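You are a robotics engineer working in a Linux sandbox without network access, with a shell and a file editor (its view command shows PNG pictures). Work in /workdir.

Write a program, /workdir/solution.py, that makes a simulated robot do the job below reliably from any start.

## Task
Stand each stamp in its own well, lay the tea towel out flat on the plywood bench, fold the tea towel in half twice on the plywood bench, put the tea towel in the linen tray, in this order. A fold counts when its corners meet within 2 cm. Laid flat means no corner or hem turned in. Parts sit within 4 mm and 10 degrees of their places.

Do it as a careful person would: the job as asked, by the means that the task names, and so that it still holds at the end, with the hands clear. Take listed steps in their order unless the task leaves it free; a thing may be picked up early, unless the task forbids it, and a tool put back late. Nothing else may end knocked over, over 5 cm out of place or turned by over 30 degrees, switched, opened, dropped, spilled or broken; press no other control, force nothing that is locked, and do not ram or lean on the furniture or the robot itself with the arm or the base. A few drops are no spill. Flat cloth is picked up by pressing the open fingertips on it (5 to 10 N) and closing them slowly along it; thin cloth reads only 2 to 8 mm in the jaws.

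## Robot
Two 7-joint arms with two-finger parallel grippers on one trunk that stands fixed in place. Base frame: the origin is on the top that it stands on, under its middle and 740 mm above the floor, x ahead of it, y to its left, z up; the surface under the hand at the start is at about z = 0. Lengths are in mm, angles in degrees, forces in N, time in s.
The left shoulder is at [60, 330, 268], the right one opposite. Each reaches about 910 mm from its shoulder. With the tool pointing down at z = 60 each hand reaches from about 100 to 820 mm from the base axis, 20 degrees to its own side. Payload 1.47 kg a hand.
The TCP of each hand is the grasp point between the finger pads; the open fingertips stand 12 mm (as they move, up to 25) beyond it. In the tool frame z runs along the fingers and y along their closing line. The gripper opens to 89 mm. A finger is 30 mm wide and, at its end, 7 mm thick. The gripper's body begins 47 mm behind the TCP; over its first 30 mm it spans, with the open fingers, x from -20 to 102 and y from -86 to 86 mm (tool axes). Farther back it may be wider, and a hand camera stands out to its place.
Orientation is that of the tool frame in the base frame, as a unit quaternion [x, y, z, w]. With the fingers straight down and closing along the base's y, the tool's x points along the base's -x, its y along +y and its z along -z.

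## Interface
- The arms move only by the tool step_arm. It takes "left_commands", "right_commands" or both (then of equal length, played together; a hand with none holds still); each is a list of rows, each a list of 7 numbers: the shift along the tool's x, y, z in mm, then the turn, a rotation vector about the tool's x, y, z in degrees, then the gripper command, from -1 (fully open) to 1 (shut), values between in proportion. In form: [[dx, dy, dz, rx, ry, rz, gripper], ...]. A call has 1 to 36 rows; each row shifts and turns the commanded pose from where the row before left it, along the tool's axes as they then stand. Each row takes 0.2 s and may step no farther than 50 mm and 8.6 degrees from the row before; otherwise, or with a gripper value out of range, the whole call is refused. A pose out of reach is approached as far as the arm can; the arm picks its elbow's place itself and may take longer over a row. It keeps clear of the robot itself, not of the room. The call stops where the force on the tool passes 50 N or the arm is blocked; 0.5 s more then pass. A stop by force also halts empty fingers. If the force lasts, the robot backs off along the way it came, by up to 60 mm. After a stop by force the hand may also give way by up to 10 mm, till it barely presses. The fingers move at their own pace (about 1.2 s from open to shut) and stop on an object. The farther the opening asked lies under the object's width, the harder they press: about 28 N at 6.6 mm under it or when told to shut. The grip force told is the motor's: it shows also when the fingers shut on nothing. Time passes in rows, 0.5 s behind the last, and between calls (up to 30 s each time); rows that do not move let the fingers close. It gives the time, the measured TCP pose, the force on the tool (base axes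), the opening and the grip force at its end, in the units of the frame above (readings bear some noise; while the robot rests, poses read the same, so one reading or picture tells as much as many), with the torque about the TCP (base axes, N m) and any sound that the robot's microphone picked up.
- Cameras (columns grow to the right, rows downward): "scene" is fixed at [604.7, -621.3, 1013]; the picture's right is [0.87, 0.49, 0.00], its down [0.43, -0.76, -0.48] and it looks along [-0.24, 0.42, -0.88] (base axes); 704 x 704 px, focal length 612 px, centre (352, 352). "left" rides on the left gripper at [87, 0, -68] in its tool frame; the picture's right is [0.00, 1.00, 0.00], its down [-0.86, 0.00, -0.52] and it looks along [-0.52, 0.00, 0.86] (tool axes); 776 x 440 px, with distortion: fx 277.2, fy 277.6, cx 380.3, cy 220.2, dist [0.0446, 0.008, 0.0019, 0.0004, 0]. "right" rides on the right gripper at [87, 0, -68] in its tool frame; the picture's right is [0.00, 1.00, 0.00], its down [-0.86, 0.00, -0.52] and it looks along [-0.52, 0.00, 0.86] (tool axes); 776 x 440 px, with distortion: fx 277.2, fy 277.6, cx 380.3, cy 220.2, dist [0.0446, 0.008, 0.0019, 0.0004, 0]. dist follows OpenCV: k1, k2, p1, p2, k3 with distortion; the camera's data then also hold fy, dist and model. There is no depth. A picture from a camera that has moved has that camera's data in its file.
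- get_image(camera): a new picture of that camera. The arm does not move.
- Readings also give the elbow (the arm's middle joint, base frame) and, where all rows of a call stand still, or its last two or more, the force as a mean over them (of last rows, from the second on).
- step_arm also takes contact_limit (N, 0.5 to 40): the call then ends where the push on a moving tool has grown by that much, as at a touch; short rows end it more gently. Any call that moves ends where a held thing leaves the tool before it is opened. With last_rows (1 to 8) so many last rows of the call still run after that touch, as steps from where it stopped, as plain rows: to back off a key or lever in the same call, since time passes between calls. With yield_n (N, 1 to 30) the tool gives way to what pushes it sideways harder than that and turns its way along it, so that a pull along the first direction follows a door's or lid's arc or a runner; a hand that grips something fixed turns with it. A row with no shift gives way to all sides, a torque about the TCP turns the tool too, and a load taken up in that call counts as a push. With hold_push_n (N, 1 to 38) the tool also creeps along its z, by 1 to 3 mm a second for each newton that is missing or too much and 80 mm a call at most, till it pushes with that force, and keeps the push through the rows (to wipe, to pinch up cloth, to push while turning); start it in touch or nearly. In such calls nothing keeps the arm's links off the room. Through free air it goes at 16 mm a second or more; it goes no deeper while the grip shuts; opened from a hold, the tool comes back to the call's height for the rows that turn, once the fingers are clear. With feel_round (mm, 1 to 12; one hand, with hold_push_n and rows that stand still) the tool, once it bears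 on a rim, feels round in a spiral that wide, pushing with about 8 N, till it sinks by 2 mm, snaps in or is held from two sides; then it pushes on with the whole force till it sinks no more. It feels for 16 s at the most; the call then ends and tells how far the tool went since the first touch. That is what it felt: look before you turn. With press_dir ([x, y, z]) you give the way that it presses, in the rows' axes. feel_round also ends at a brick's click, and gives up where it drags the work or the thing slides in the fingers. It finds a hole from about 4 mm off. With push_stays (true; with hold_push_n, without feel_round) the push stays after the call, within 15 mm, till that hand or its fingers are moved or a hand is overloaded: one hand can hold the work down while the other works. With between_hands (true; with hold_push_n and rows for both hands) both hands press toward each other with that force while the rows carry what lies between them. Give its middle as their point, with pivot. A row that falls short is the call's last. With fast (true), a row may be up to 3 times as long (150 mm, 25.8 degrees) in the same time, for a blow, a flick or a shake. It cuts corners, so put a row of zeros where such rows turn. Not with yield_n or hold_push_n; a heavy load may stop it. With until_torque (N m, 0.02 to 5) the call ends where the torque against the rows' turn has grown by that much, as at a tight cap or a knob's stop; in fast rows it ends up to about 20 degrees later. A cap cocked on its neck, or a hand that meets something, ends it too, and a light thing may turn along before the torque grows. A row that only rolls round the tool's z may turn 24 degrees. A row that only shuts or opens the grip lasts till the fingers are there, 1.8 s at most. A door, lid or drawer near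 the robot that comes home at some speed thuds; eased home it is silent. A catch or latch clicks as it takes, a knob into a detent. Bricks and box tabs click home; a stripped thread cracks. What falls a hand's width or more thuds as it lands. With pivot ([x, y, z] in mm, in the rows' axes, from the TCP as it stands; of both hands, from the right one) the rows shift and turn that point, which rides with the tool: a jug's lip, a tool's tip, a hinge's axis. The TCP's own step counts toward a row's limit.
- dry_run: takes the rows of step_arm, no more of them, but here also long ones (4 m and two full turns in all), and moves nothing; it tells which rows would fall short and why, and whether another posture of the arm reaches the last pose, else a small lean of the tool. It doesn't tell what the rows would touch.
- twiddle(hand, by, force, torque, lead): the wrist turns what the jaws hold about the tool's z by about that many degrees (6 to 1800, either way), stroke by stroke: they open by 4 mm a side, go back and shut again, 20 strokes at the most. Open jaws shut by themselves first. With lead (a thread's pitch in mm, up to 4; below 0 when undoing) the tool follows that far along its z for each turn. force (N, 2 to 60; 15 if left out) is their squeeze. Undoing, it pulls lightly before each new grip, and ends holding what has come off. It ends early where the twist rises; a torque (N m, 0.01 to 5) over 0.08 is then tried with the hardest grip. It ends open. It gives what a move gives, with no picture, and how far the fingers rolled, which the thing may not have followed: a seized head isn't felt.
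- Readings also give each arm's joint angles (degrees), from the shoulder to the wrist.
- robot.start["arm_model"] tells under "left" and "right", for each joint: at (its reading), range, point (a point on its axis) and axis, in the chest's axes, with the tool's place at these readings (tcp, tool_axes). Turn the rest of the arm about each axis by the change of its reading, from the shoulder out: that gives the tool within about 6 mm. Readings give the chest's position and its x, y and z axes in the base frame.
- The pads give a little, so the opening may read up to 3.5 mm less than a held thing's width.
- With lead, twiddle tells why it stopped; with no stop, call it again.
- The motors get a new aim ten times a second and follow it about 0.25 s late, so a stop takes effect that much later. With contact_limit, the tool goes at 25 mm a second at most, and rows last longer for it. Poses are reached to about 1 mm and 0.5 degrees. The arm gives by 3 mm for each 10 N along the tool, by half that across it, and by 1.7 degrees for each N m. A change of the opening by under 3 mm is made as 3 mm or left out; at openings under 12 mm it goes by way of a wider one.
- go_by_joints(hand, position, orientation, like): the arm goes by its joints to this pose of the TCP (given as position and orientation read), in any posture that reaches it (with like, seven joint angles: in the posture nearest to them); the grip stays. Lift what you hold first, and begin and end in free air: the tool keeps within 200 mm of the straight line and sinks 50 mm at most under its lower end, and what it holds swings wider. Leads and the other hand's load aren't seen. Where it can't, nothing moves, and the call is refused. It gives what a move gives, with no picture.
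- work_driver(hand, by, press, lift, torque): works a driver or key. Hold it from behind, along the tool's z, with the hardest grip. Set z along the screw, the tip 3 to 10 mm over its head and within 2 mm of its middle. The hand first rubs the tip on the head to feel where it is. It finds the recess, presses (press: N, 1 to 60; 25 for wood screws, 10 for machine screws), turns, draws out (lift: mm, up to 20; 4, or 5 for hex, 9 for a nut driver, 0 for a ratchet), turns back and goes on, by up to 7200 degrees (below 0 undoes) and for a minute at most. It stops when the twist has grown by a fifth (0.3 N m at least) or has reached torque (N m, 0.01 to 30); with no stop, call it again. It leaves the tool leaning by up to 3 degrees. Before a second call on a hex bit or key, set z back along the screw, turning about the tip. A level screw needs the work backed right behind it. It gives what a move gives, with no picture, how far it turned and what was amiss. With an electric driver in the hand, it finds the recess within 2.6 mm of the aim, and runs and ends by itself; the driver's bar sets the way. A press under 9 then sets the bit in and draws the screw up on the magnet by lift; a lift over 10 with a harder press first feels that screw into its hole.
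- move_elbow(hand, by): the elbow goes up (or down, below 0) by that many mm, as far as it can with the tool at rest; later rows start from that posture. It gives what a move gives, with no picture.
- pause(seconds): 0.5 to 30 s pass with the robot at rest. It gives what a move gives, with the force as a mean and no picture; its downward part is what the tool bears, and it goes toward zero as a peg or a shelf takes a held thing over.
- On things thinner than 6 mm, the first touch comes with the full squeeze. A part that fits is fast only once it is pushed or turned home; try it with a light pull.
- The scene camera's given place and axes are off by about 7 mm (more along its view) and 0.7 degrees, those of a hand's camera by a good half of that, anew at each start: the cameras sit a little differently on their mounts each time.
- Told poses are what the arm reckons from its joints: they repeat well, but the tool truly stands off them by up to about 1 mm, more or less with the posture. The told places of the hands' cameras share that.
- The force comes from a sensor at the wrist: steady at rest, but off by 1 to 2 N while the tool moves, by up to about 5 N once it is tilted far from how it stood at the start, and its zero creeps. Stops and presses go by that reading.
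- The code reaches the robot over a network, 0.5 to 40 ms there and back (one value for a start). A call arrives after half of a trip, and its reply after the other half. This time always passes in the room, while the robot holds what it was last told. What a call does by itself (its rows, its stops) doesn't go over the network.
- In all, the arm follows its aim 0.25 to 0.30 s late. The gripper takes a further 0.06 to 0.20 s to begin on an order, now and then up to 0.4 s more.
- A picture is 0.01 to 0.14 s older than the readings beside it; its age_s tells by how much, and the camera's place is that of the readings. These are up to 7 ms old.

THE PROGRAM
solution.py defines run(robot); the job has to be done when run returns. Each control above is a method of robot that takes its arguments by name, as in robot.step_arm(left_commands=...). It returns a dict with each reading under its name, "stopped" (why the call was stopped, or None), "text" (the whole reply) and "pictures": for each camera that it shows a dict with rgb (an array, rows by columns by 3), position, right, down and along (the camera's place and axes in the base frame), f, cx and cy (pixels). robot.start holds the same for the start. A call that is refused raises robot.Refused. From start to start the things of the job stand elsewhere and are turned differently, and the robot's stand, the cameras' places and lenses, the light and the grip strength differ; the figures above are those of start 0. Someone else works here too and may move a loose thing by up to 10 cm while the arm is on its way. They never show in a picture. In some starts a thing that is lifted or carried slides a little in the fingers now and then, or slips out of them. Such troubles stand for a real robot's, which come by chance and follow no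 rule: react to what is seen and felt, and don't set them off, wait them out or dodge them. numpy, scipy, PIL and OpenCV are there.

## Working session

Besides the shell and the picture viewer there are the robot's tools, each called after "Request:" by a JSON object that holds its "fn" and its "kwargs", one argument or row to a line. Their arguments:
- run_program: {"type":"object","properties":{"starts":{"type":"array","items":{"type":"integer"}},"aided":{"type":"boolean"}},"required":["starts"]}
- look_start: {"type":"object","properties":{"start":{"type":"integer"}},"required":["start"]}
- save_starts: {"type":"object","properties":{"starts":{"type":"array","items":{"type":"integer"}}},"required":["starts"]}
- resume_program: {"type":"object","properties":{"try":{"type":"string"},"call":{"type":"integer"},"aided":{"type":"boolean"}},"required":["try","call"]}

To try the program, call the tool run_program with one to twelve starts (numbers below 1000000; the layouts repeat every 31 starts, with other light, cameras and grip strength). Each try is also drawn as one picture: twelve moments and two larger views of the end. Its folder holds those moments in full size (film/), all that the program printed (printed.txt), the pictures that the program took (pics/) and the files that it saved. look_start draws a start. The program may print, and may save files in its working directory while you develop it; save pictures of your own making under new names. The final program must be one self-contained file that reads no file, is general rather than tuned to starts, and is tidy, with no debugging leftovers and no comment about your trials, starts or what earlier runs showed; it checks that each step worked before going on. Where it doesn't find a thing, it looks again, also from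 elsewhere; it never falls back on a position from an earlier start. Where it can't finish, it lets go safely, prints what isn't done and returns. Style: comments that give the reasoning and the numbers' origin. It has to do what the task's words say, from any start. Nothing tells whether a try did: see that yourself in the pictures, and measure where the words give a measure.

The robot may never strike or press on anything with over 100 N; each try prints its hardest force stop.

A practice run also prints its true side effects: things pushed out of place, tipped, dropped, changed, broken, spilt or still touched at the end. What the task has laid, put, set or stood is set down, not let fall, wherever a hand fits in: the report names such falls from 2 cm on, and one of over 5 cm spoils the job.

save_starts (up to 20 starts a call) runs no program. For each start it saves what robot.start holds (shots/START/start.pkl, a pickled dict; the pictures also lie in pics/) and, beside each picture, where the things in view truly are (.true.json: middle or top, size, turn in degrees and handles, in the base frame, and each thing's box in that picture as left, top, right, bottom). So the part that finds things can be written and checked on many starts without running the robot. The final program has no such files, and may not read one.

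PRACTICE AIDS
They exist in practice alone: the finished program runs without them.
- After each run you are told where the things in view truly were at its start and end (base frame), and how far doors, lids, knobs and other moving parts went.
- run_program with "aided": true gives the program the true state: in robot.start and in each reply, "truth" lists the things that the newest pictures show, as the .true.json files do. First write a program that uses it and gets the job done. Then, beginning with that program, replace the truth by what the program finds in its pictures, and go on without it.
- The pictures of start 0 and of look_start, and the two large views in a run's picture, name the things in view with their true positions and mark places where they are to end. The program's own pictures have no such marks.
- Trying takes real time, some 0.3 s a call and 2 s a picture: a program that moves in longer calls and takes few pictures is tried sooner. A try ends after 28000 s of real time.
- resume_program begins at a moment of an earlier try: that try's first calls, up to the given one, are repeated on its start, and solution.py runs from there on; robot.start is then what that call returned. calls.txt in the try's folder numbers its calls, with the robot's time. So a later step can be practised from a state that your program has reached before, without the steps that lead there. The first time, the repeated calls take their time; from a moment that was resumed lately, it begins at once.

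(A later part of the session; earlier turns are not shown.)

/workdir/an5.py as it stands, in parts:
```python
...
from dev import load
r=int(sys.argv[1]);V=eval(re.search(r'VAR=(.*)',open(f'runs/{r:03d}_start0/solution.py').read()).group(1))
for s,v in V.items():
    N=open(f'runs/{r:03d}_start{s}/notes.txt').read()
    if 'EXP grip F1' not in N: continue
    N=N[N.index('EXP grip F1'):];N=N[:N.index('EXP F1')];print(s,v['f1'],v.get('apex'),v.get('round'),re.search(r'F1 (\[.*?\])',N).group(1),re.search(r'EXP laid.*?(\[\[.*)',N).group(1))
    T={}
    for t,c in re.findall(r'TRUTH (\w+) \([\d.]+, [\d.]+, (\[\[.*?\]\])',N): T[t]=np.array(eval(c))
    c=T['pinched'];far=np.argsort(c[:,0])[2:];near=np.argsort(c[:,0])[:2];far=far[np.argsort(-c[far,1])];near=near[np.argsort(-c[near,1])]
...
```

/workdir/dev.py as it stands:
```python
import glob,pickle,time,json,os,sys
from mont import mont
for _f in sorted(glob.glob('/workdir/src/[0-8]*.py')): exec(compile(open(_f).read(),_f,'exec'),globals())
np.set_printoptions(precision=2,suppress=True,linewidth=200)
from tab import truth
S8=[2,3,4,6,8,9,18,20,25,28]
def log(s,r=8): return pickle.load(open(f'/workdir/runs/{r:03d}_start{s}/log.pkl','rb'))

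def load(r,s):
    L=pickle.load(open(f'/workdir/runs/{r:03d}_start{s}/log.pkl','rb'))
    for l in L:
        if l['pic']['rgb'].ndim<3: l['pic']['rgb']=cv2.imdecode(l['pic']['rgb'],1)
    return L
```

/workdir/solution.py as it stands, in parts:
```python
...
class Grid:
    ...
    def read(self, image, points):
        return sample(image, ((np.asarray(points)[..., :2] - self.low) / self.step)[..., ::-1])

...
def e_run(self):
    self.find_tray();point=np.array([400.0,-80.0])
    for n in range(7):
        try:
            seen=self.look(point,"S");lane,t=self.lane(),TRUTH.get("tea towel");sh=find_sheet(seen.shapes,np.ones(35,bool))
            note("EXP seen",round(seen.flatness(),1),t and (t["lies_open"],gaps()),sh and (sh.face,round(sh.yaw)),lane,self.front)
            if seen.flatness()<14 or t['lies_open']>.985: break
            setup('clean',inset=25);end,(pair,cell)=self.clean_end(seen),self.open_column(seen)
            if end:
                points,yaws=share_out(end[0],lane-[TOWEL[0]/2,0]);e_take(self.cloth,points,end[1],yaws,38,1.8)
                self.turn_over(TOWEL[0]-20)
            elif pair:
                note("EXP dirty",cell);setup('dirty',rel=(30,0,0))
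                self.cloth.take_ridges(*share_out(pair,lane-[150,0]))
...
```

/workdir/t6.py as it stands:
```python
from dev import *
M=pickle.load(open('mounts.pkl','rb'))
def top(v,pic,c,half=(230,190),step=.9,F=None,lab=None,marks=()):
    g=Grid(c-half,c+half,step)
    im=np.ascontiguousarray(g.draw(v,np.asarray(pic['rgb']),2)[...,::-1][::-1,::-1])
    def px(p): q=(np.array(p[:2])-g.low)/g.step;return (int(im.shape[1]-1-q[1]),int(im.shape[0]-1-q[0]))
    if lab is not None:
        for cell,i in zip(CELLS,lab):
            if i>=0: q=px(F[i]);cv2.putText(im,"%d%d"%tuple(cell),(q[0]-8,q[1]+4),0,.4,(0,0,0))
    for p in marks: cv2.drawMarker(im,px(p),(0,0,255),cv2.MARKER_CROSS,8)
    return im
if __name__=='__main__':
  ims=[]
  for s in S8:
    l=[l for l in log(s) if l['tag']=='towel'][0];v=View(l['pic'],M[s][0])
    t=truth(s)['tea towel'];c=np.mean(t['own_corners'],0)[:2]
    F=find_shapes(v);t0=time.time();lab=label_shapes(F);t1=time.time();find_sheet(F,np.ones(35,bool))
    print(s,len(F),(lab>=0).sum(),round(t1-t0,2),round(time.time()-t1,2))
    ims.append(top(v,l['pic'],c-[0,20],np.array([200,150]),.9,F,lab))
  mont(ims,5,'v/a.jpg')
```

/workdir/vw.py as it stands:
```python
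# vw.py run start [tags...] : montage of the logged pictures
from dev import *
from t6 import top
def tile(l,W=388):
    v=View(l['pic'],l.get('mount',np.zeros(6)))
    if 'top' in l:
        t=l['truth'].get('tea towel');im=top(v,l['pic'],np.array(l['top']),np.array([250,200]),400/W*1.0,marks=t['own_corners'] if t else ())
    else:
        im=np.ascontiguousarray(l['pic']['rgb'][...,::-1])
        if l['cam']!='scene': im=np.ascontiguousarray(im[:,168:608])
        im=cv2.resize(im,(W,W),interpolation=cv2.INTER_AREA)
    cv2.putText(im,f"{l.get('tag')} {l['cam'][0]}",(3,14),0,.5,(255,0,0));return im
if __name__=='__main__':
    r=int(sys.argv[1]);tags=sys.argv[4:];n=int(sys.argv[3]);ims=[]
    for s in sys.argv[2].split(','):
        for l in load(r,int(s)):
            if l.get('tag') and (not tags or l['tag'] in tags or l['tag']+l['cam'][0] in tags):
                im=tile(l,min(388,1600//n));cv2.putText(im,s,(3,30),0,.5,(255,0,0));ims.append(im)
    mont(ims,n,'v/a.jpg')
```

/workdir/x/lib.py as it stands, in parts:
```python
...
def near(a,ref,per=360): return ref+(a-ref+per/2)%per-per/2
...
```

Request:
{"fn": "run_program", "kwargs": {
  "starts": [0,1,5,18,22,26,30,31,32,36,49,57],
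  "aided": true
}}

```text
start 0: the program ran to its end; ended at 269 s after 121 calls; force stops 0; side effects: none; picture: runs/021_start0/film.png
truly, at the start (base frame, mm): round stamp middle [555.0, 492.0, 13.0], turned -3.0 degrees; square stamp middle [431.0, 268.0, 35.0], turned 16.0 degrees; triangle stamp middle [526.0, 335.0, 35.0], turned 90.0 degrees; hexagon stamp middle [458.0, 161.0, 26.0], turned 83.0 degrees; oblong stamp middle [484.0, 322.0, 35.0], turned 167.0 degrees; oval stamp middle [491.0, 250.0, 35.0], turned -142.0 degrees; diamond stamp middle [548.0, 260.0, 35.0], turned 2.0 degrees; pentagon stamp middle [474.0, 449.0, 26.0], turned -82.0 degrees; tea towel middle [419.0, -66.0, 10.0], its own corners [[573.0, -75.0, 1.0], [534.0, 15.0, 29.0], [273.0, -16.0, 1.0], [298.0, -122.0, 1.0]], 41% lying open; plywood bench top [186.0, -40.0, 0.0], turned 90.0 degrees; linen tray top [386.0, -426.0, 4.0], turned 111.0 degrees; stamp board middle [406.0, 305.0, 5.0], turned 90.0 degrees; stamp holder middle [336.0, 305.0, 18.0], turned 90.0 degrees
truly, at the end (base frame, mm): round stamp middle [555.0, 492.0, 13.0], turned -3.0 degrees; square stamp middle [431.0, 268.0, 35.0], turned 16.0 degrees; triangle stamp middle [526.0, 335.0, 35.0], turned 90.0 degrees; hexagon stamp middle [458.0, 161.0, 26.0], turned 83.0 degrees; oblong stamp middle [484.0, 322.0, 35.0], turned 167.0 degrees; oval stamp middle [491.0, 250.0, 35.0], turned -142.0 degrees; diamond stamp middle [548.0, 260.0, 35.0], turned 2.0 degrees; pentagon stamp middle [474.0, 449.0, 26.0], turned -82.0 degrees; tea towel middle [389.0, -434.0, 8.0], its own corners [[479.0, -327.0, 10.0], [468.0, -330.0, 5.0], [468.0, -338.0, 9.0], [423.0, -322.0, 6.0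]], 28% lying open; plywood bench top [186.0, -40.0, 0.0], turned 90.0 degrees; linen tray top [386.0, -426.0, 4.0], turned 111.0 degrees; stamp holder middle [336.0, 305.0, 18.0], turned 90.0 degrees; stamp board middle [406.0, 305.0, 5.0], turned 90.0 degrees; linen tray middle [386.0, -426.0, 13.0], turned 111.0 degrees
EXP F1 [220 333] [9, 12]
EXP F2 [251 182] [11, 46, 61, 10, 15, 55]
EXP T [12, 47, 56, 8, 15, 45]

start 1: the program ran to its end; ended at 303 s after 136 calls; force stops 0; side effects: none; picture: runs/021_start1/film.png
truly, at the start (base frame, mm): round stamp middle [518.0, 496.0, 26.0], turned 115.0 degrees; square stamp middle [490.0, 279.0, 35.0], turned 107.0 degrees; triangle stamp middle [576.0, 385.0, 35.0], turned 90.0 degrees; hexagon stamp middle [581.0, 265.0, 35.0], turned 90.0 degrees; oblong stamp middle [505.0, 363.0, 35.0], turned 14.0 degrees; oval stamp middle [557.0, 205.0, 26.0], turned -67.0 degrees; diamond stamp middle [581.0, 325.0, 35.0], turned 90.0 degrees; pentagon stamp middle [483.0, 435.0, 35.0], turned -127.0 degrees; tea towel middle [384.0, 16.0, 12.0], its own corners [[527.0, 66.0, 1.0], [458.0, 139.0, 35.0], [224.0, 19.0, 1.0], [292.0, -79.0, 1.0]], 40% lying open; plywood bench top [236.0, 10.0, 0.0], turned 90.0 degrees; linen tray top [459.0, -359.0, 4.0], turned 115.0 degrees; stamp holder middle [386.0, 355.0, 18.0], turned 90.0 degrees; stamp board middle [456.0, 355.0, 5.0], turned 90.0 degrees
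truly, at the end (base frame, mm): round stamp middle [518.0, 496.0, 26.0], turned 115.0 degrees; square stamp middle [490.0, 279.0, 35.0], turned 107.0 degrees; triangle stamp middle [576.0, 385.0, 35.0], turned 90.0 degrees; hexagon stamp middle [581.0, 265.0, 35.0], turned 90.0 degrees; oblong stamp middle [505.0, 363.0, 35.0], turned 14.0 degrees; oval stamp middle [557.0, 205.0, 26.0], turned -67.0 degrees; diamond stamp middle [581.0, 325.0, 35.0], turned 90.0 degrees; pentagon stamp middle [483.0, 435.0, 35.0], turned -127.0 degrees; tea towel middle [453.0, -344.0, 14.0], its own corners [[393.0, -218.0, 1.0], [319.0, -378.0, 10.0], [322.0, -360.0, 9.0], [376.0, -243.0, 34.0]], 31% lying open; plywood bench top [236.0, 10.0, 0.0], turned 90.0 degrees; linen tray top [459.0, -359.0, 4.0], turned 115.0 degrees; stamp holder middle [386.0, 355.0, 18.0], turned 90.0 degrees; stamp board middle [456.0, 355.0, 5.0], turned 90.0 degrees; linen tray middle [459.0, -359.0, 13.0], turned 115.0 degrees
EXP flat [425, 428, 306, 308, 540, 511]
EXP squared [418, 413, 301, 310, 511, 521]
EXP F1 [217 324] [13, 8]
EXP F2 [193 246] [175, 138, 41, 19, 161, 153]
EXP T [176, 131, 44, 18, 158, 148]

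start 5: the program ran to its end; ended at 311 s after 149 calls; force stops 0; side effects: none; picture: runs/021_start5/film.png
truly, at the start (base frame, mm): round stamp middle [561.0, 356.0, 35.0], turned 11.0 degrees; square stamp middle [461.0, 275.0, 35.0], turned 90.0 degrees; triangle stamp middle [439.0, 337.0, 35.0], turned -145.0 degrees; hexagon stamp middle [531.0, 215.0, 35.0], turned 90.0 degrees; oblong stamp middle [443.0, 382.0, 35.0], turned -92.0 degrees; oval stamp middle [483.0, 209.0, 35.0], turned -147.0 degrees; diamond stamp middle [531.0, 275.0, 35.0], turned 90.0 degrees; pentagon stamp middle [413.0, 486.0, 11.0], turned 14.0 degrees; tea towel middle [413.0, -81.0, 12.0], its own corners [[562.0, -60.0, 1.0], [517.0, 16.0, 30.0], [260.0, -38.0, 1.0], [300.0, -143.0, 1.0]], 42% lying open; linen tray top [386.0, -414.0, 4.0], turned 78.0 degrees; stamp board middle [406.0, 305.0, 5.0], turned 90.0 degrees; stamp holder middle [336.0, 305.0, 18.0], turned 90.0 degrees; linen tray middle [386.0, -414.0, 13.0], turned 78.0 degrees
truly, at the end (base frame, mm): round stamp middle [561.0, 356.0, 35.0], turned 11.0 degrees; square stamp middle [461.0, 275.0, 35.0], turned 90.0 degrees; triangle stamp middle [439.0, 337.0, 35.0], turned -145.0 degrees; hexagon stamp middle [531.0, 215.0, 35.0], turned 90.0 degrees; oblong stamp middle [443.0, 382.0, 35.0], turned -92.0 degrees; oval stamp middle [483.0, 209.0, 35.0], turned -147.0 degrees; diamond stamp middle [531.0, 275.0, 35.0], turned 90.0 degrees; pentagon stamp middle [413.0, 486.0, 11.0], turned 14.0 degrees; tea towel middle [378.0, -422.0, 9.0], its own corners [[492.0, -342.0, 6.0], [480.0, -378.0, 12.0], [496.0, -367.0, 5.0], [493.0, -369.0, 7.0]], 27% lying open; plywood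 bench top [186.0, -40.0, 0.0], turned 90.0 degrees; linen tray top [386.0, -414.0, 4.0], turned 78.0 degrees; stamp holder middle [336.0, 305.0, 18.0], turned 90.0 degrees; stamp board middle [406.0, 305.0, 5.0], turned 90.0 degrees; linen tray middle [386.0, -414.0, 13.0], turned 78.0 degrees
EXP flat [419, 426, 307, 303, 538, 504]
EXP squared [404, 416, 302, 298, 490, 525]
EXP F1 [214 315] [7, 9]
EXP F2 [221 187] [34, 12, 38, 17, 50, 8]
EXP T [38, 4, 27, 20, 25, 16]

start 18: the program ran to its end; ended at 309 s after 141 calls; force stops 1, the hardest at 50 N; side effects: none; picture: runs/021_start18/film.png
truly, at the start (base frame, mm): round stamp middle [497.0, 478.0, 35.0], turned -24.0 degrees; square stamp middle [417.0, 257.0, 35.0], turned -81.0 degrees; triangle stamp middle [476.0, 385.0, 35.0], turned 90.0 degrees; hexagon stamp middle [497.0, 199.0, 26.0], turned 132.0 degrees; oblong stamp middle [406.0, 374.0, 35.0], turned 170.0 degrees; oval stamp middle [397.0, 210.0, 26.0], turned 91.0 degrees; diamond stamp middle [476.0, 287.0, 35.0], turned -119.0 degrees; pentagon stamp middle [409.0, 447.0, 35.0], turned 90.0 degrees; tea towel middle [305.0, -7.0, 13.0], its own corners [[455.0, -4.0, 1.0], [418.0, 79.0, 29.0], [155.0, 42.0, 1.0], [188.0, -67.0, 1.0]], 40% lying open; plywood bench top [136.0, 10.0, 0.0], turned 90.0 degrees; linen tray top [315.0, -377.0, 4.0], turned 101.0 degrees; stamp holder middle [286.0, 355.0, 18.0], turned 90.0 degrees; stamp board middle [356.0, 355.0, 5.0], turned 90.0 degrees
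truly, at the end (base frame, mm): round stamp middle [497.0, 478.0, 35.0], turned -24.0 degrees; square stamp middle [417.0, 257.0, 35.0], turned -81.0 degrees; triangle stamp middle [476.0, 385.0, 35.0], turned 90.0 degrees; hexagon stamp middle [497.0, 199.0, 26.0], turned 132.0 degrees; oblong stamp middle [406.0, 374.0, 35.0], turned 170.0 degrees; oval stamp middle [397.0, 210.0, 26.0], turned 91.0 degrees; diamond stamp middle [476.0, 287.0, 35.0], turned -119.0 degrees; pentagon stamp middle [409.0, 447.0, 35.0], turned 90.0 degrees; tea towel middle [322.0, -406.0, 10.0], its own corners [[191.0, -380.0, 5.0], [204.0, -390.0, 12.0], [202.0, -356.0, 5.0], [213.0, -339.0, 5.0]], 27% lying open; plywood bench top [136.0, 10.0, 0.0], turned 90.0 degrees; linen tray top [315.0, -377.0, 4.0], turned 101.0 degrees; stamp board middle [356.0, 355.0, 5.0], turned 90.0 degrees; stamp holder middle [286.0, 355.0, 18.0], turned 90.0 degrees; linen tray middle [315.0, -377.0, 13.0], turned 101.0 degrees
EXP flat [426, 424, 306, 308, 540, 508]
EXP squared [397, 418, 306, 303, 499, 519]
EXP F1 [216 325] [5, 7]
EXP F2 [178 237] [12, 38, 46, 11, 17, 46]
EXP T [17, 20, 46, 34, 26, 52]

start 22: the program ran to its end; ended at 269 s after 125 calls; force stops 0; side effects: none; picture: runs/021_start22/film.png
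truly, at the start (base frame, mm): round stamp middle [581.0, 445.0, 35.0], turned 90.0 degrees; square stamp middle [516.0, 307.0, 35.0], turned -120.0 degrees; triangle stamp middle [576.0, 385.0, 35.0], turned 90.0 degrees; hexagon stamp middle [581.0, 265.0, 35.0], turned 90.0 degrees; oblong stamp middle [484.0, 420.0, 35.0], turned 46.0 degrees; oval stamp middle [545.0, 204.0, 11.0], turned -47.0 degrees; diamond stamp middle [589.0, 200.0, 26.0], turned -133.0 degrees; pentagon stamp middle [508.0, 543.0, 11.0], turned 2.0 degrees; tea towel middle [377.0, -24.0, 10.0], its own corners [[529.0, -21.0, 1.0], [486.0, 59.0, 30.0], [228.0, 20.0, 1.0], [261.0, -89.0, 1.0]], 42% lying open; linen tray top [410.0, -373.0, 4.0], turned 80.0 degrees; stamp holder middle [386.0, 355.0, 18.0], turned 90.0 degrees; stamp board middle [456.0, 355.0, 5.0], turned 90.0 degrees
truly, at the end (base frame, mm): round stamp middle [581.0, 445.0, 35.0], turned 90.0 degrees; square stamp middle [516.0, 307.0, 35.0], turned -120.0 degrees; triangle stamp middle [576.0, 385.0, 35.0], turned 90.0 degrees; hexagon stamp middle [581.0, 265.0, 35.0], turned 90.0 degrees; oblong stamp middle [484.0, 420.0, 35.0], turned 46.0 degrees; oval stamp middle [545.0, 204.0, 11.0], turned -47.0 degrees; diamond stamp middle [589.0, 200.0, 26.0], turned -133.0 degrees; pentagon stamp middle [508.0, 543.0, 11.0], turned 2.0 degrees; tea towel middle [401.0, -386.0, 10.0], its own corners [[317.0, -282.0, 5.0], [370.0, -296.0, 5.0], [344.0, -311.0, 34.0], [340.0, -289.0, 11.0]], 25% lying open; plywood bench top [236.0, 10.0, 0.0], turned 90.0 degrees; linen tray top [410.0, -373.0, 4.0], turned 80.0 degrees; stamp holder middle [386.0, 355.0, 18.0], turned 90.0 degrees; stamp board middle [456.0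, 355.0, 5.0], turned 90.0 degrees; linen tray middle [410.0, -373.0, 13.0], turned 80.0 degrees
EXP F1 [216 335] [26, 33]
EXP F2 [171 213] [43, 29, 22, 52, 44, 49]
EXP T [54, 32, 24, 41, 49, 31]

start 26: the program ran to its end; ended at 294 s after 135 calls; force stops 0; side effects: none; picture: runs/021_start26/film.png
truly, at the start (base frame, mm): round stamp middle [558.0, 509.0, 13.0], turned 35.0 degrees; square stamp middle [424.0, 255.0, 35.0], turned -14.0 degrees; triangle stamp middle [552.0, 355.0, 35.0], turned 91.0 degrees; hexagon stamp middle [531.0, 215.0, 35.0], turned 90.0 degrees; oblong stamp middle [431.0, 322.0, 35.0], turned 4.0 degrees; oval stamp middle [451.0, 208.0, 35.0], turned 92.0 degrees; diamond stamp middle [544.0, 151.0, 26.0], turned -143.0 degrees; pentagon stamp middle [452.0, 379.0, 35.0], turned -146.0 degrees; tea towel middle [377.0, -91.0, 10.0], its own corners [[528.0, -85.0, 1.0], [484.0, -12.0, 29.0], [226.0, -45.0, 1.0], [260.0, -155.0, 1.0]], 42% lying open; plywood bench top [186.0, -40.0, 0.0], turned 90.0 degrees; linen tray top [357.0, -434.0, 4.0], turned 97.0 degrees; stamp board middle [406.0, 305.0, 5.0], turned 90.0 degrees; stamp holder middle [336.0, 305.0, 18.0], turned 90.0 degrees
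truly, at the end (base frame, mm): round stamp middle [558.0, 509.0, 13.0], turned 35.0 degrees; square stamp middle [424.0, 255.0, 35.0], turned -14.0 degrees; triangle stamp middle [552.0, 355.0, 35.0], turned 91.0 degrees; hexagon stamp middle [531.0, 215.0, 35.0], turned 90.0 degrees; oblong stamp middle [431.0, 322.0, 35.0], turned 4.0 degrees; oval stamp middle [451.0, 208.0, 35.0], turned 92.0 degrees; diamond stamp middle [542.0, 153.0, 26.0], turned -144.0 degrees; pentagon stamp middle [452.0, 379.0, 35.0], turned -146.0 degrees; tea towel middle [361.0, -455.0, 10.0], its own corners [[465.0, -372.0, 12.0], [446.0, -380.0, 10.0], [444.0, -357.0, 8.0], [448.0, -357.0, 10.0]], 26% lying open; plywood bench top [186.0, -40.0, 0.0], turned 90.0 degrees; linen tray top [357.0, -434.0, 4.0], turned 97.0 degrees; stamp holder middle [336.0, 305.0, 18.0], turned 90.0 degrees; stamp board middle [406.0, 305.0, 5.0], turned 90.0 degrees; linen tray middle [357.0, -434.0, 13.0], turned 97.0 degrees
EXP flat [418, 438, 309, 309, 549, 505]
EXP squared [408, 428, 308, 307, 518, 520]
EXP F1 [217 320] [4, 21]
EXP F2 [218 163] [14, 10, 12, 9, 21, 3]
EXP T [20, 4, 22, 23, 26, 23]

start 30: the program ran to its end; ended at 302 s after 142 calls; force stops 0; side effects: none; picture: runs/021_start30/film.png
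truly, at the start (base frame, mm): round stamp middle [549.0, 384.0, 35.0], turned 105.0 degrees; square stamp middle [478.0, 261.0, 35.0], turned -155.0 degrees; triangle stamp middle [576.0, 335.0, 35.0], turned 90.0 degrees; hexagon stamp middle [546.0, 115.0, 13.0], turned -14.0 degrees; oblong stamp middle [513.0, 323.0, 35.0], turned -170.0 degrees; oval stamp middle [471.0, 164.0, 26.0], turned 77.0 degrees; diamond stamp middle [579.0, 251.0, 35.0], turned 57.0 degrees; pentagon stamp middle [491.0, 381.0, 35.0], turned 63.0 degrees; tea towel middle [392.0, -80.0, 11.0], its own corners [[541.0, -60.0, 1.0], [494.0, 16.0, 29.0], [239.0, -47.0, 1.0], [283.0, -151.0, 1.0]], 42% lying open; plywood bench top [236.0, -40.0, 0.0], turned 90.0 degrees; linen tray top [447.0, -416.0, 4.0], turned 101.0 degrees; stamp holder middle [386.0, 305.0, 18.0], turned 90.0 degrees; stamp board middle [456.0, 305.0, 5.0], turned 90.0 degrees
truly, at the end (base frame, mm): round stamp middle [549.0, 384.0, 35.0], turned 105.0 degrees; square stamp middle [478.0, 261.0, 35.0], turned -155.0 degrees; triangle stamp middle [576.0, 335.0, 35.0], turned 90.0 degrees; hexagon stamp middle [546.0, 115.0, 13.0], turned -14.0 degrees; oblong stamp middle [513.0, 323.0, 35.0], turned -170.0 degrees; oval stamp middle [471.0, 164.0, 26.0], turned 77.0 degrees; diamond stamp middle [579.0, 251.0, 35.0], turned 57.0 degrees; pentagon stamp middle [491.0, 381.0, 35.0], turned 63.0 degrees; tea towel middle [448.0, -438.0, 13.0], its own corners [[323.0, -399.0, 6.0], [327.0, -402.0, 5.0], [329.0, -408.0, 22.0], [334.0, -404.0, 9.0]], 24% lying open; plywood bench top [236.0, -40.0, 0.0], turned 90.0 degrees; linen tray top [447.0, -416.0, 4.0], turned 101.0 degrees; stamp holder middle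 [386.0, 305.0, 18.0], turned 90.0 degrees; stamp board middle [456.0, 305.0, 5.0], turned 90.0 degrees; linen tray middle [447.0, -416.0, 13.0], turned 101.0 degrees
EXP flat [425, 432, 309, 300, 544, 507]
EXP squared [419, 411, 297, 301, 500, 522]
EXP F1 [220 313] [5, 16]
EXP F2 [165 221] [14, 14, 9, 21, 17, 15]
EXP T [5, 14, 12, 18, 19, 8]

start 31: the program ran to its end; ended at 289 s after 134 calls; force stops 1, the hardest at 83 N; side effects: none; picture: runs/021_start31/film.png
truly, at the start (base frame, mm): round stamp middle [555.0, 492.0, 13.0], turned -3.0 degrees; square stamp middle [431.0, 268.0, 35.0], turned 16.0 degrees; triangle stamp middle [526.0, 335.0, 35.0], turned 90.0 degrees; hexagon stamp middle [458.0, 161.0, 26.0], turned 83.0 degrees; oblong stamp middle [484.0, 322.0, 35.0], turned 167.0 degrees; oval stamp middle [491.0, 250.0, 35.0], turned -142.0 degrees; diamond stamp middle [548.0, 260.0, 35.0], turned 2.0 degrees; pentagon stamp middle [474.0, 450.0, 26.0], turned -82.0 degrees; tea towel middle [419.0, -66.0, 10.0], its own corners [[573.0, -75.0, 1.0], [534.0, 15.0, 29.0], [273.0, -15.0, 1.0], [298.0, -122.0, 1.0]], 41% lying open; plywood bench top [186.0, -40.0, 0.0], turned 90.0 degrees; linen tray top [386.0, -426.0, 4.0], turned 111.0 degrees; stamp board middle [406.0, 305.0, 5.0], turned 90.0 degrees; stamp holder middle [336.0, 305.0, 18.0], turned 90.0 degrees
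truly, at the end (base frame, mm): round stamp middle [555.0, 492.0, 13.0], turned -3.0 degrees; square stamp middle [431.0, 268.0, 35.0], turned 16.0 degrees; triangle stamp middle [526.0, 335.0, 35.0], turned 90.0 degrees; hexagon stamp middle [458.0, 161.0, 26.0], turned 83.0 degrees; oblong stamp middle [484.0, 322.0, 35.0], turned 167.0 degrees; oval stamp middle [491.0, 250.0, 35.0], turned -142.0 degrees; diamond stamp middle [548.0, 260.0, 35.0], turned 2.0 degrees; pentagon stamp middle [474.0, 450.0, 26.0], turned -82.0 degrees; tea towel middle [387.0, -442.0, 9.0], its own corners [[471.0, -333.0, 6.0], [465.0, -347.0, 5.0], [463.0, -344.0, 8.0], [436.0, -332.0, 16.0]], 27% lying open; plywood bench top [186.0, -40.0, 0.0], turned 90.0 degrees; linen tray top [386.0, -426.0, 4.0], turned 111.0 degrees; stamp holder middle [336.0, 305.0, 18.0], turned 90.0 degrees; stamp board middle [406.0, 305.0, 5.0], turned 90.0 degrees; linen tray middle [386.0, -426.0, 13.0], turned 111.0 degrees
EXP flat [428, 422, 308, 311, 539, 512]
EXP squared [425, 424, 308, 309, 535, 515]
EXP F1 [219 336] [6, 7]
EXP F2 [231 177] [20, 24, 34, 19, 10, 40]
EXP T [15, 30, 36, 4, 13, 34]

start 32: the program ran to its end; ended at 271 s after 122 calls; force stops 0; side effects: none; picture: runs/021_start32/film.png
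truly, at the start (base frame, mm): round stamp middle [518.0, 496.0, 26.0], turned 115.0 degrees; square stamp middle [490.0, 279.0, 35.0], turned 107.0 degrees; triangle stamp middle [576.0, 385.0, 35.0], turned 90.0 degrees; hexagon stamp middle [581.0, 265.0, 35.0], turned 90.0 degrees; oblong stamp middle [505.0, 363.0, 35.0], turned 14.0 degrees; oval stamp middle [557.0, 205.0, 26.0], turned -67.0 degrees; diamond stamp middle [581.0, 325.0, 35.0], turned 90.0 degrees; pentagon stamp middle [483.0, 435.0, 35.0], turned -127.0 degrees; tea towel middle [384.0, 16.0, 12.0], its own corners [[527.0, 66.0, 1.0], [458.0, 139.0, 35.0], [224.0, 19.0, 1.0], [292.0, -79.0, 1.0]], 40% lying open; plywood bench top [236.0, 10.0, 0.0], turned 90.0 degrees; linen tray top [459.0, -359.0, 4.0], turned 115.0 degrees; stamp holder middle [386.0, 355.0, 18.0], turned 90.0 degrees; stamp board middle [456.0, 355.0, 5.0], turned 90.0 degrees; linen tray middle [459.0, -359.0, 13.0], turned 115.0 degrees
truly, at the end (base frame, mm): round stamp middle [518.0, 496.0, 26.0], turned 115.0 degrees; square stamp middle [490.0, 279.0, 35.0], turned 107.0 degrees; triangle stamp middle [576.0, 385.0, 35.0], turned 90.0 degrees; hexagon stamp middle [581.0, 265.0, 35.0], turned 90.0 degrees; oblong stamp middle [505.0, 363.0, 35.0], turned 14.0 degrees; oval stamp middle [557.0, 205.0, 26.0], turned -67.0 degrees; diamond stamp middle [581.0, 325.0, 35.0], turned 90.0 degrees; pentagon stamp middle [483.0, 435.0, 35.0], turned -127.0 degrees; tea towel middle [464.0, -371.0, 10.0], its own corners [[520.0, -249.0, 6.0], [536.0, -278.0, 12.0], [551.0, -272.0, 5.0], [531.0, -266.0, 6.0]], 27% lying open; plywood bench top [236.0, 10.0, 0.0], turned 90.0 degrees; linen tray top [459.0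, -359.0, 4.0], turned 115.0 degrees; stamp holder middle [386.0, 355.0, 18.0], turned 90.0 degrees; stamp board middle [456.0, 355.0, 5.0], turned 90.0 degrees; linen tray middle [459.0, -359.0, 13.0], turned 115.0 degrees
EXP F1 [220 334] [10, 7]
EXP F2 [236 193] [31, 26, 36, 34, 62, 9]
EXP T [33, 20, 20, 17, 38, 14]

start 36: the program ran to its end; ended at 303 s after 140 calls; force stops 0; side effects: none; picture: runs/021_start36/film.png
truly, at the start (base frame, mm): round stamp middle [561.0, 356.0, 35.0], turned 11.0 degrees; square stamp middle [461.0, 275.0, 35.0], turned 90.0 degrees; triangle stamp middle [439.0, 337.0, 35.0], turned -145.0 degrees; hexagon stamp middle [531.0, 215.0, 35.0], turned 90.0 degrees; oblong stamp middle [443.0, 382.0, 35.0], turned -92.0 degrees; oval stamp middle [483.0, 209.0, 35.0], turned -147.0 degrees; diamond stamp middle [531.0, 275.0, 35.0], turned 90.0 degrees; pentagon stamp middle [413.0, 486.0, 11.0], turned 14.0 degrees; tea towel middle [413.0, -81.0, 12.0], its own corners [[562.0, -60.0, 1.0], [517.0, 16.0, 30.0], [260.0, -38.0, 1.0], [300.0, -143.0, 1.0]], 42% lying open; plywood bench top [186.0, -40.0, 0.0], turned 90.0 degrees; linen tray top [386.0, -414.0, 4.0], turned 78.0 degrees; stamp holder middle [336.0, 305.0, 18.0], turned 90.0 degrees; stamp board middle [406.0, 305.0, 5.0], turned 90.0 degrees
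truly, at the end (base frame, mm): round stamp middle [561.0, 356.0, 35.0], turned 11.0 degrees; square stamp middle [461.0, 275.0, 35.0], turned 90.0 degrees; triangle stamp middle [439.0, 337.0, 35.0], turned -145.0 degrees; hexagon stamp middle [531.0, 215.0, 35.0], turned 90.0 degrees; oblong stamp middle [443.0, 382.0, 35.0], turned -92.0 degrees; oval stamp middle [483.0, 209.0, 35.0], turned -147.0 degrees; diamond stamp middle [531.0, 275.0, 35.0], turned 90.0 degrees; pentagon stamp middle [413.0, 486.0, 11.0], turned 14.0 degrees; tea towel middle [384.0, -440.0, 10.0], its own corners [[282.0, -365.0, 5.0], [297.0, -353.0, 6.0], [276.0, -373.0, 5.0], [316.0, -336.0, 5.0]], 28% lying open; plywood bench top [186.0, -40.0, 0.0], turned 90.0 degrees; linen tray top [386.0, -415.0, 4.0], turned 78.0 degrees; stamp holder middle [336.0, 305.0, 18.0], turned 90.0 degrees; stamp board middle [406.0, 305.0, 5.0], turned 90.0 degrees; linen tray middle [386.0, -415.0, 13.0], turned 78.0 degrees
EXP F1 [221 334] [9, 18]
EXP F2 [186 229] [11, 49, 44, 19, 8, 41]
EXP T [19, 54, 44, 29, 10, 25]

start 49: the program ran to its end; ended at 271 s after 123 calls; force stops 0; side effects: none; picture: runs/021_start49/film.png
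truly, at the start (base frame, mm): round stamp middle [497.0, 478.0, 35.0], turned -24.0 degrees; square stamp middle [417.0, 257.0, 35.0], turned -81.0 degrees; triangle stamp middle [476.0, 385.0, 35.0], turned 90.0 degrees; hexagon stamp middle [497.0, 199.0, 26.0], turned 132.0 degrees; oblong stamp middle [406.0, 374.0, 35.0], turned 170.0 degrees; oval stamp middle [397.0, 210.0, 26.0], turned 91.0 degrees; diamond stamp middle [476.0, 287.0, 35.0], turned -119.0 degrees; pentagon stamp middle [409.0, 447.0, 35.0], turned 90.0 degrees; tea towel middle [305.0, -7.0, 13.0], its own corners [[455.0, -4.0, 1.0], [418.0, 79.0, 29.0], [155.0, 42.0, 1.0], [188.0, -67.0, 1.0]], 40% lying open; linen tray top [315.0, -377.0, 4.0], turned 101.0 degrees; stamp board middle [356.0, 355.0, 5.0], turned 90.0 degrees; stamp holder middle [286.0, 355.0, 18.0], turned 90.0 degrees
truly, at the end (base frame, mm): round stamp middle [497.0, 478.0, 35.0], turned -24.0 degrees; square stamp middle [417.0, 257.0, 35.0], turned -81.0 degrees; triangle stamp middle [476.0, 385.0, 35.0], turned 90.0 degrees; hexagon stamp middle [497.0, 199.0, 26.0], turned 132.0 degrees; oblong stamp middle [406.0, 374.0, 35.0], turned 170.0 degrees; oval stamp middle [397.0, 210.0, 26.0], turned 91.0 degrees; diamond stamp middle [476.0, 287.0, 35.0], turned -119.0 degrees; pentagon stamp middle [409.0, 447.0, 35.0], turned 90.0 degrees; tea towel middle [324.0, -379.0, 8.0], its own corners [[425.0, -295.0, 9.0], [417.0, -303.0, 5.0], [437.0, -306.0, 5.0], [387.0, -270.0, 5.0]], 30% lying open; plywood bench top [136.0, 10.0, 0.0], turned 90.0 degrees; linen tray top [315.0, -377.0, 4.0], turned 101.0 degrees; stamp board middle [356.0, 355.0, 5.0], turned 90.0 degrees; stamp holder middle [286.0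, 355.0, 18.0], turned 90.0 degrees; linen tray middle [315.0, -377.0, 13.0], turned 101.0 degrees
EXP F1 [222 332] [10, 18]
EXP F2 [234 184] [12, 49, 51, 23, 11, 49]
EXP T [12, 61, 45, 20, 16, 44]

start 57: the program ran to its end; ended at 271 s after 123 calls; force stops 0; side effects: none; picture: runs/021_start57/film.png
truly, at the start (base frame, mm): round stamp middle [558.0, 509.0, 13.0], turned 35.0 degrees; square stamp middle [424.0, 255.0, 35.0], turned -14.0 degrees; triangle stamp middle [552.0, 355.0, 35.0], turned 91.0 degrees; hexagon stamp middle [531.0, 215.0, 35.0], turned 90.0 degrees; oblong stamp middle [431.0, 322.0, 35.0], turned 4.0 degrees; oval stamp middle [451.0, 208.0, 35.0], turned 92.0 degrees; diamond stamp middle [544.0, 151.0, 26.0], turned -143.0 degrees; pentagon stamp middle [452.0, 379.0, 35.0], turned -146.0 degrees; tea towel middle [377.0, -91.0, 10.0], its own corners [[528.0, -85.0, 1.0], [484.0, -12.0, 29.0], [226.0, -45.0, 1.0], [260.0, -155.0, 1.0]], 42% lying open; plywood bench top [186.0, -40.0, 0.0], turned 90.0 degrees; linen tray top [357.0, -434.0, 4.0], turned 97.0 degrees; stamp holder middle [336.0, 305.0, 18.0], turned 90.0 degrees; stamp board middle [406.0, 305.0, 5.0], turned 90.0 degrees
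truly, at the end (base frame, mm): round stamp middle [558.0, 509.0, 13.0], turned 35.0 degrees; square stamp middle [424.0, 255.0, 35.0], turned -14.0 degrees; triangle stamp middle [552.0, 355.0, 35.0], turned 91.0 degrees; hexagon stamp middle [531.0, 215.0, 35.0], turned 90.0 degrees; oblong stamp middle [431.0, 322.0, 35.0], turned 4.0 degrees; oval stamp middle [451.0, 208.0, 35.0], turned 92.0 degrees; diamond stamp middle [544.0, 151.0, 26.0], turned -143.0 degrees; pentagon stamp middle [452.0, 379.0, 35.0], turned -146.0 degrees; tea towel middle [352.0, -458.0, 9.0], its own corners [[240.0, -401.0, 6.0], [246.0, -408.0, 5.0], [220.0, -415.0, 5.0], [242.0, -399.0, 7.0]], 28% lying open; plywood bench top [186.0, -40.0, 0.0], turned 90.0 degrees; linen tray top [357.0, -434.0, 4.0], turned 97.0 degrees; stamp holder middle [336.0, 305.0, 18.0], turned 90.0 degrees; stamp board middle [406.0, 305.0, 5.0], turned 90.0 degrees; linen tray middle [357.0, -434.0, 13.0], turned 97.0 degrees
EXP F1 [220 333] [8, 6]
EXP F2 [172 238] [13, 23, 3, 29, 21, 15]
EXP T [9, 27, 3, 26, 24, 10]
```

```bash
cd /workdir; cat > an6.py <<'E'
import re,sys,numpy as np
r=int(sys.argv[1]);V=eval(re.search(r'VAR=(.*)',open(f'runs/{r:03d}_start0/solution.py').read()).group(1))
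for s,v in V.items():
    if len(sys.argv)>3 and str(s) not in sys.argv[3].split(','): continue
    N=open(f'runs/{r:03d}_start{s}/notes.txt').read();print(s,v)
    for l in N[N.rindex('EXP seen'):].split('\n'):
        if re.search(sys.argv[2],l): print('    ',re.sub(r'(\.\d)\d+',r'\1',l.strip()).replace('TRUTH ','').replace('EXP ','').replace(', ',',')[:200])
E
python an6.py 21 'EXP pull|EXP flat|EXP squared|force' 1,5,18,26,30,31 | cut -c1-260;  python vw.py 21 1,5,18,26,30,31 6 Q F1 F2 T pulled trail
```

```text
1 {'sq': (30, 10), 'f1': (38, -4, 17, 11, 0, (24, 18, 0)), 'f2': (68, 'edge', 35, 0, (30, 0, 0)), 't': (68, 44)}
     flat [425,428,306,308,540,511]
     pull -2.4 3.2 10.8
     pull -3.7 3.8 10.3
     pull -3.5 0.8 9.9
     pulled [422,426,309,312,512,539]
     squared [418,413,301,310,511,521]
     t 181.8 #76 l[169.7,135.6,27.6,-266.7,-7.1,-2.3] w38.0 F[0.0,-0.1,1.4] E[24,353,563] r[184.8,-134.9,26.8,-267.0,6.4,-2.4] w38.0 F[0.1,0.4,0.7] E[-21,-322,554] stopped in row 5 (left hand): the force o
5 {'sq': (60, 14), 'f1': (30, -8, 15, 8, 0, (28, 20, 0)), 'f2': (68, 'move', 6, 0, (30, 25, 0)), 't': (60, 44)}
     flat [419,426,307,303,538,504]
     pull -4.0 4.6 12.9
     pull -7.3 7.3 15.2
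     pull -6.7 4.0 15.5
     pulled [412,417,307,302,472,553]
     short time: 180.8 left_position: [155.7,133.8,50.3] left_orientation: [0.7,-0.7,-0.0,-0.0] left_force: [0.0,-0.1,-0.3] left_torque: [0.0,0.0,-0.0] left_gripper_width: 0.0 left_gripper_for
     squared [404,416,302,298,490,525]
18 {'sq': (60, 25), 'f1': (38, -4, 17, 11, 0, (24, 0, 0)), 'f2': (68, 'edge', 35, 25, (30, 25, 0)), 't': (68, 44)}
     flat [426,424,306,308,540,508]
     pull -6.6 7.3 25.5
     pull -0.0 0.8 1.4
     t 162.1 #66 l[484.1,73.2,26.2,-270.2,0.2,-0.4] w0.0 F[0.0,-0.5,1.1] E[192,229,516] r[100.0,-153.1,25.4,-270.4,-1.8,20.5] w0.0 F[10.7,1.5,41.2] E[-32,-356,550] stopped in row 5 (right hand): the force 
     pull -0.2 9.8 1.1
     pulled [399,420,306,302,499,521]
     squared [397,418,306,303,499,519]
26 {'sq': (30, 10), 'f1': (30, -8, 15, 8, 0, (28, 20, 0)), 'f2': (68, 'move', 6, 0, (30, 25, 0)), 't': (68, 44)}
     flat [418,438,309,309,549,505]
     pull -3.1 2.3 10.4
     pull -3.4 3.8 9.6
     pull -2.2 2.0 8.4
     pulled [418,431,312,312,518,536]
     squared [408,428,308,307,518,520]
     t 182.7 #77 l[138.1,91.1,26.2,-266.7,-0.2,-3.2] w29.7 F[0.0,0.5,0.4] E[13,338,562] r[152.8,-171.4,29.8,-267.5,18.1,-3.1] w29.9 F[1.2,-0.4,-0.1] E[-35,-344,550] stopped in row 5 (left hand): the force 
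30 {'sq': (60, 14), 'f1': (38, -4, 17, 11, 0, (24, 0, 0)), 'f2': (68, 'edge', 35, 25, (30, 25, 0)), 't': (60, 56)}
     flat [425,432,309,300,544,507]
     pull -4.3 4.9 13.3
     pull -7.1 7.4 14.1
     pull -7.8 6.2 14.0
     pulled [418,426,306,305,483,556]
     short time: 160.9 left_position: [187.8,59.2,46.8] left_orientation: [-0.7,0.7,0.0,0.0] left_force: [-0.1,-0.4,-0.1] left_torque: [0.0,0.0,0.0] left_gripper_width: 0.0 left_gripper_force:
     squared [419,411,297,301,500,522]
31 {'sq': (60, 25), 'f1': (38, -4, 17, 11, 0, (24, 18, 0)), 'f2': (68, 'move', 14, 0, (30, 0, 0)), 't': (68, 56)}
     flat [428,422,308,311,539,512]
     pull -5.3 -1.3 24.7
     pull 0.1 -0.0 0.5
     t 153.8 #65 l[540.6,53.1,25.3,-269.9,0.3,-0.8] w0.0 F[-0.4,-0.5,1.0] E[233,229,489] r[174.4,-132.2,26.0,-269.5,-5.9,10.5] w0.8 F[5.7,0.9,46.5] E[-30,-309,550] stopped in row 7 (right hand): the force 
     pull -0.6 5.2 1.0
     pulled [425,424,308,310,535,516]
     squared [425,424,308,309,535,515]
     t 217.8 #100 l[542.2,-70.7,27.6,-183.4,0.1,-0.0] w68.0 F[-0.3,0.1,0.3] E[247,177,441] r[374.3,-60.0,29.4,-3.3,-0.1,0.0] w66.4 F[0.1,-0.3,0.1] E[142,-255,544] stopped in row 5 (right hand): the force o
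```

View /workdir/v/a.jpg

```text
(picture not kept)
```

```bash
cd /workdir && cat > an9.py <<'E'
import re,sys,numpy as np
r=int(sys.argv[1]);V=eval(re.search(r'VAR=(.*)',open(f'runs/{r:03d}_start0/solution.py').read()).group(1))
for s,v in V.items():
    N=open(f'runs/{r:03d}_start{s}/notes.txt').read()
    if 'EXP grip F2' not in N: print(s,'no F2');continue
    G=dict(re.findall(r'EXP grip (\w+) (\[.*?\])',N));print(s,v.get('sq'),v['f2'],v['t'],G.get('F2'),G.get('T'))
    M=N[N.index('EXP grip F1'):];T1={t:np.array(eval(c)) for t,c in re.findall(r'TRUTH (\w+) \([\d.]+, [\d.]+, (\[\[.*?\]\])',M[:M.index('EXP F1')])}
    c=T1['pinched'];far=np.argsort(c[:,0])[2:];near=np.argsort(c[:,0])[:2];far=far[np.argsort(-c[far,1])];near=near[np.argsort(-c[near,1])]
    order=[near[1],far[1],far[0],near[0]] # bottom to top once the right half has gone under
    M=N[N.index('EXP F1'):];T={t:np.array(eval(c)) for t,c in re.findall(r'TRUTH (\w+) \([\d.]+, [\d.]+, (\[\[.*?\]\])',M)}
    f=T1['F1'];print('   F1 top-bot R',(f[order[0]]-f[order[1]]).tolist(),'L',(f[order[3]]-f[order[2]]).tolist())
    for t in ('raised','hang','trail','F2','T'):
        if t in T:
            c=T[t][order].astype(float);c[:,:2]-=c[:,:2].mean(0)
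            if v['f2'][1]=='edge' and t in('hang','trail','F2'): c[:,:2]=c[:,:2]@np.array([[0,-1],[1,0]])*[1,-1]*1
            print('  ',t.ljust(6),*[str(np.int32(p).tolist()).replace(' ','').ljust(15) for p in c],int(max(np.linalg.norm(a-b) for a in c for b in c)))
E
python an9.py 21
```

```text
0 None (68, 'move', 14, 0, (30, 0, 0)) (60, 44) [4.9, 5.2] [12.1]
   F1 top-bot R [-9, 0, 4] L [12, 1, -1]
   raised [10,-11,36]     [20,-4,34]      [-34,12,7]      [4,4,34]        62
   hang   [10,-5,1]       [19,0,5]        [-35,16,1]      [5,-10,7]       57
   trail  [12,-12,1]      [22,-5,2]       [-39,18,1]      [4,-1,1]        66
   F2     [11,-9,1]       [20,-3,4]       [-38,14,1]      [5,-1,3]        61
   T      [8,0,5]         [19,2,10]       [-36,7,6]       [8,-8,9]        56
1 (30, 10) (68, 'edge', 35, 0, (30, 0, 0)) (68, 44) [9.6, 5.6] [9.9]
   F1 top-bot R [1, -8, 1] L [13, -5, 1]
   raised [21,-2,23]      [-35,-8,1]      [-18,0,1]       [32,10,34]      77
   hang   [-38,-60,2]     [34,51,14]      [56,81,1]       [-53,-71,6]     188
   trail  [64,-4,-41]     [-58,20,-86]    [-82,-6,-112]   [77,-10,-27]    181
   F2     [66,-25,1]      [-59,31,13]     [-80,36,-23]    [73,-43,1]      175
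   T      [-30,-60,9]     [23,56,34]      [40,81,1]       [-33,-78,10]    176
5 (60, 14) (68, 'move', 6, 0, (30, 25, 0)) (60, 44) [4.1, 4.8] [11.3]
   F1 top-bot R [-8, -5, 2] L [-5, -5, 0]
   raised [1,-26,32]      [3,0,30]        [-6,19,1]       [2,6,35]        55
   hang   [5,-7,1]        [5,-6,3]        [0,25,1]        [-10,-12,8]     38
   trail  [0,-17,1]       [3,-3,1]        [-1,12,1]       [-1,7,9]        30
   F2     [0,-19,1]       [1,-7,2]        [1,30,1]        [-3,-3,7]       50
   T      [5,-3,5]        [2,-5,7]        [1,22,6]        [-10,-14,12]    38
18 (60, 25) (68, 'edge', 35, 25, (30, 25, 0)) (68, 44) [3.9, 6.0] [14.5]
   F1 top-bot R [-2, 4, 3] L [-7, 3, -2]
   raised [0,-17,42]      [14,-7,36]      [-15,19,10]     [1,6,37]        51
   hang   [-21,-7,7]      [-8,-17,1]      [22,21,1]       [7,3,1]         51
   trail  [8,2,-12]       [12,-2,-28]     [-20,0,-54]     [0,0,-24]       51
   F2     [7,-11,8]       [15,-4,1]       [-20,25,1]      [-2,-8,1]       46
   T      [1,-23,12]      [-11,-13,5]     [10,27,5]       [0,10,5]        52
22 None (68, 'edge', 35, 0, (30, 0, 0)) (60, 44) [6.4, 4.1] [3.2]
   F1 top-bot R [-25, 4, 22] L [-13, -11, 20]
   raised [-31,-44,38]    [-1,0,13]       [20,-1,15]      [11,45,48]      100
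   hang   [-8,20,27]      [6,13,4]        [17,-8,1]       [-14,-25,7]     49
   trail  [-25,19,1]      [-4,2,-37]      [14,-5,-38]     [15,-16,0]      60
   F2     [-21,2,25]      [-7,14,2]       [14,12,1]       [13,-30,5]      52
   T      [1,-16,34]      [-2,5,11]       [-25,12,5]      [27,-1,5]       54
26 (30, 10) (68, 'move', 6, 0, (30, 25, 0)) (68, 44) [5.3, 3.7] [9.9]
   F1 top-bot R [-20, 3, 6] L [-1, -4, 1]
   raised [-9,-16,33]     [1,0,33]        [9,8,32]        [-2,7,36]       31
   hang   [-4,5,1]        [-1,10,3]       [11,-3,6]       [-6,-12,7]      22
   trail  [-7,-8,1]       [0,0,1]         [10,3,3]        [-3,3,3]        21
   F2     [-6,-7,1]       [0,1,3]         [10,5,6]        [-3,1,5]        21
   T      [-6,9,8]        [-2,9,10]       [14,-5,12]      [-4,-13,10]     26
30 (60, 14) (68, 'edge', 35, 25, (30, 25, 0)) (60, 56) [4.3, 3.6] [4.0]
   F1 top-bot R [-4, -3, 16] L [5, -1, 1]
   raised [-5,-20,34]     [-5,-2,31]      [6,-2,31]       [4,24,41]       45
   hang   [0,3,17]        [-1,6,4]        [4,-4,1]        [-3,-5,1]       18
   trail  [-4,11,-10]     [-5,0,-23]      [5,-1,-25]      [4,-8,-16]      22
   F2     [-3,3,17]       [-5,3,3]        [4,4,1]         [4,-10,1]       21
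   T      [0,-4,22]       [5,0,9]         [-5,4,6]        [-1,1,5]        19
31 (60, 25) (68, 'move', 14, 0, (30, 0, 0)) (68, 56) [4.4, 6.3] [12.0]
   F1 top-bot R [-6, 1, 3] L [7, 0, 2]
   raised [3,-9,41]       [15,-4,35]      [-18,11,22]     [0,2,36]        38
   hang   [5,-11,5]       [13,2,3]        [-20,12,12]     [0,-3,6]        36
   trail  [12,-26,1]      [13,4,1]        [-20,7,12]      [-6,15,10]      48
   F2     [8,-16,1]       [11,4,1]        [-20,10,11]     [1,2,3]         40
   T      [6,-8,5]        [12,6,6]        [-22,7,16]      [4,-5,8]        36
32 None (68, 'move', 6, 0, (30, 25, 0)) (60, 56) [6.0, 8.1] [9.2]
   F1 top-bot R [3, -7, 2] L [-10, -2, 1]
   raised [10,-12,34]     [2,1,33]        [-7,3,4]        [-4,8,38]       38
   hang   [18,-10,4]      [-1,0,2]        [-13,20,1]      [-2,-9,11]      44
   trail  [21,-28,1]      [0,-3,1]        [-17,30,1]      [-4,1,3]        69
   F2     [23,-20,1]      [2,-4,1]        [-19,26,1]      [-6,-2,6]       62
   T      [16,-5,5]       [-3,0,6]        [-14,17,6]      [1,-11,12]      38
36 None (68, 'edge', 35, 25, (30, 25, 0)) (68, 56) [3.9, 3.9] [6.4]
   F1 top-bot R [18, 0, 5] L [-9, 3, -3]
   raised [12,-22,39]     [-21,3,4]       [8,9,35]        [0,9,36]        55
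   hang   [-9,-13,12]     [21,24,1]       [-9,-10,1]      [-1,0,1]        50
   trail  [17,4,-18]      [-23,4,-54]     [9,-5,-24]      [-3,-3,-23]     53
   F2     [16,-6,2]       [-22,24,1]      [8,-7,1]        [-2,-11,1]      49
   T      [-16,-16,5]     [23,20,5]       [-10,-8,5]      [4,3,6]         54
49 None (68, 'move', 14, 0, (30, 0, 0)) (60, 56) [12.8, 4.0] [9.5]
   F1 top-bot R [-9, 0, 6] L [18, -1, 0]
   raised [1,-18,35]      [10,-14,33]     [-19,10,3]      [7,21,26]       49
   hang   [2,-9,17]       [12,-2,18]      [-31,21,1]      [17,-10,27]     62
   trail  [2,-20,1]       [12,-8,2]       [-31,19,1]      [16,8,1]        52
   F2     [3,-16,1]       [12,-7,3]       [-31,19,1]      [15,4,3]        51
   T      [0,-9,5]        [8,-1,9]        [-29,23,5]      [20,-12,5]      61
57 None (68, 'edge', 35, 0, (30, 0, 0)) (68, 56) [4.8, 4.4] [9.5]
   F1 top-bot R [2, -6, 2] L [-7, -4, 0]
   raised [5,-10,35]      [-3,0,33]       [3,5,38]        [-5,5,43]       21
   hang   [-4,-17,2]      [6,6,3]         [4,2,2]         [-7,7,1]        26
   trail  [15,1,-19]      [-4,3,-21]      [-2,0,-21]      [-7,-5,-14]     24
   F2     [18,0,1]        [-5,6,2]        [-3,3,1]        [-10,-9,1]      29
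   T      [-17,-9,5]      [5,6,7]         [3,4,6]         [9,-2,5]        27
```

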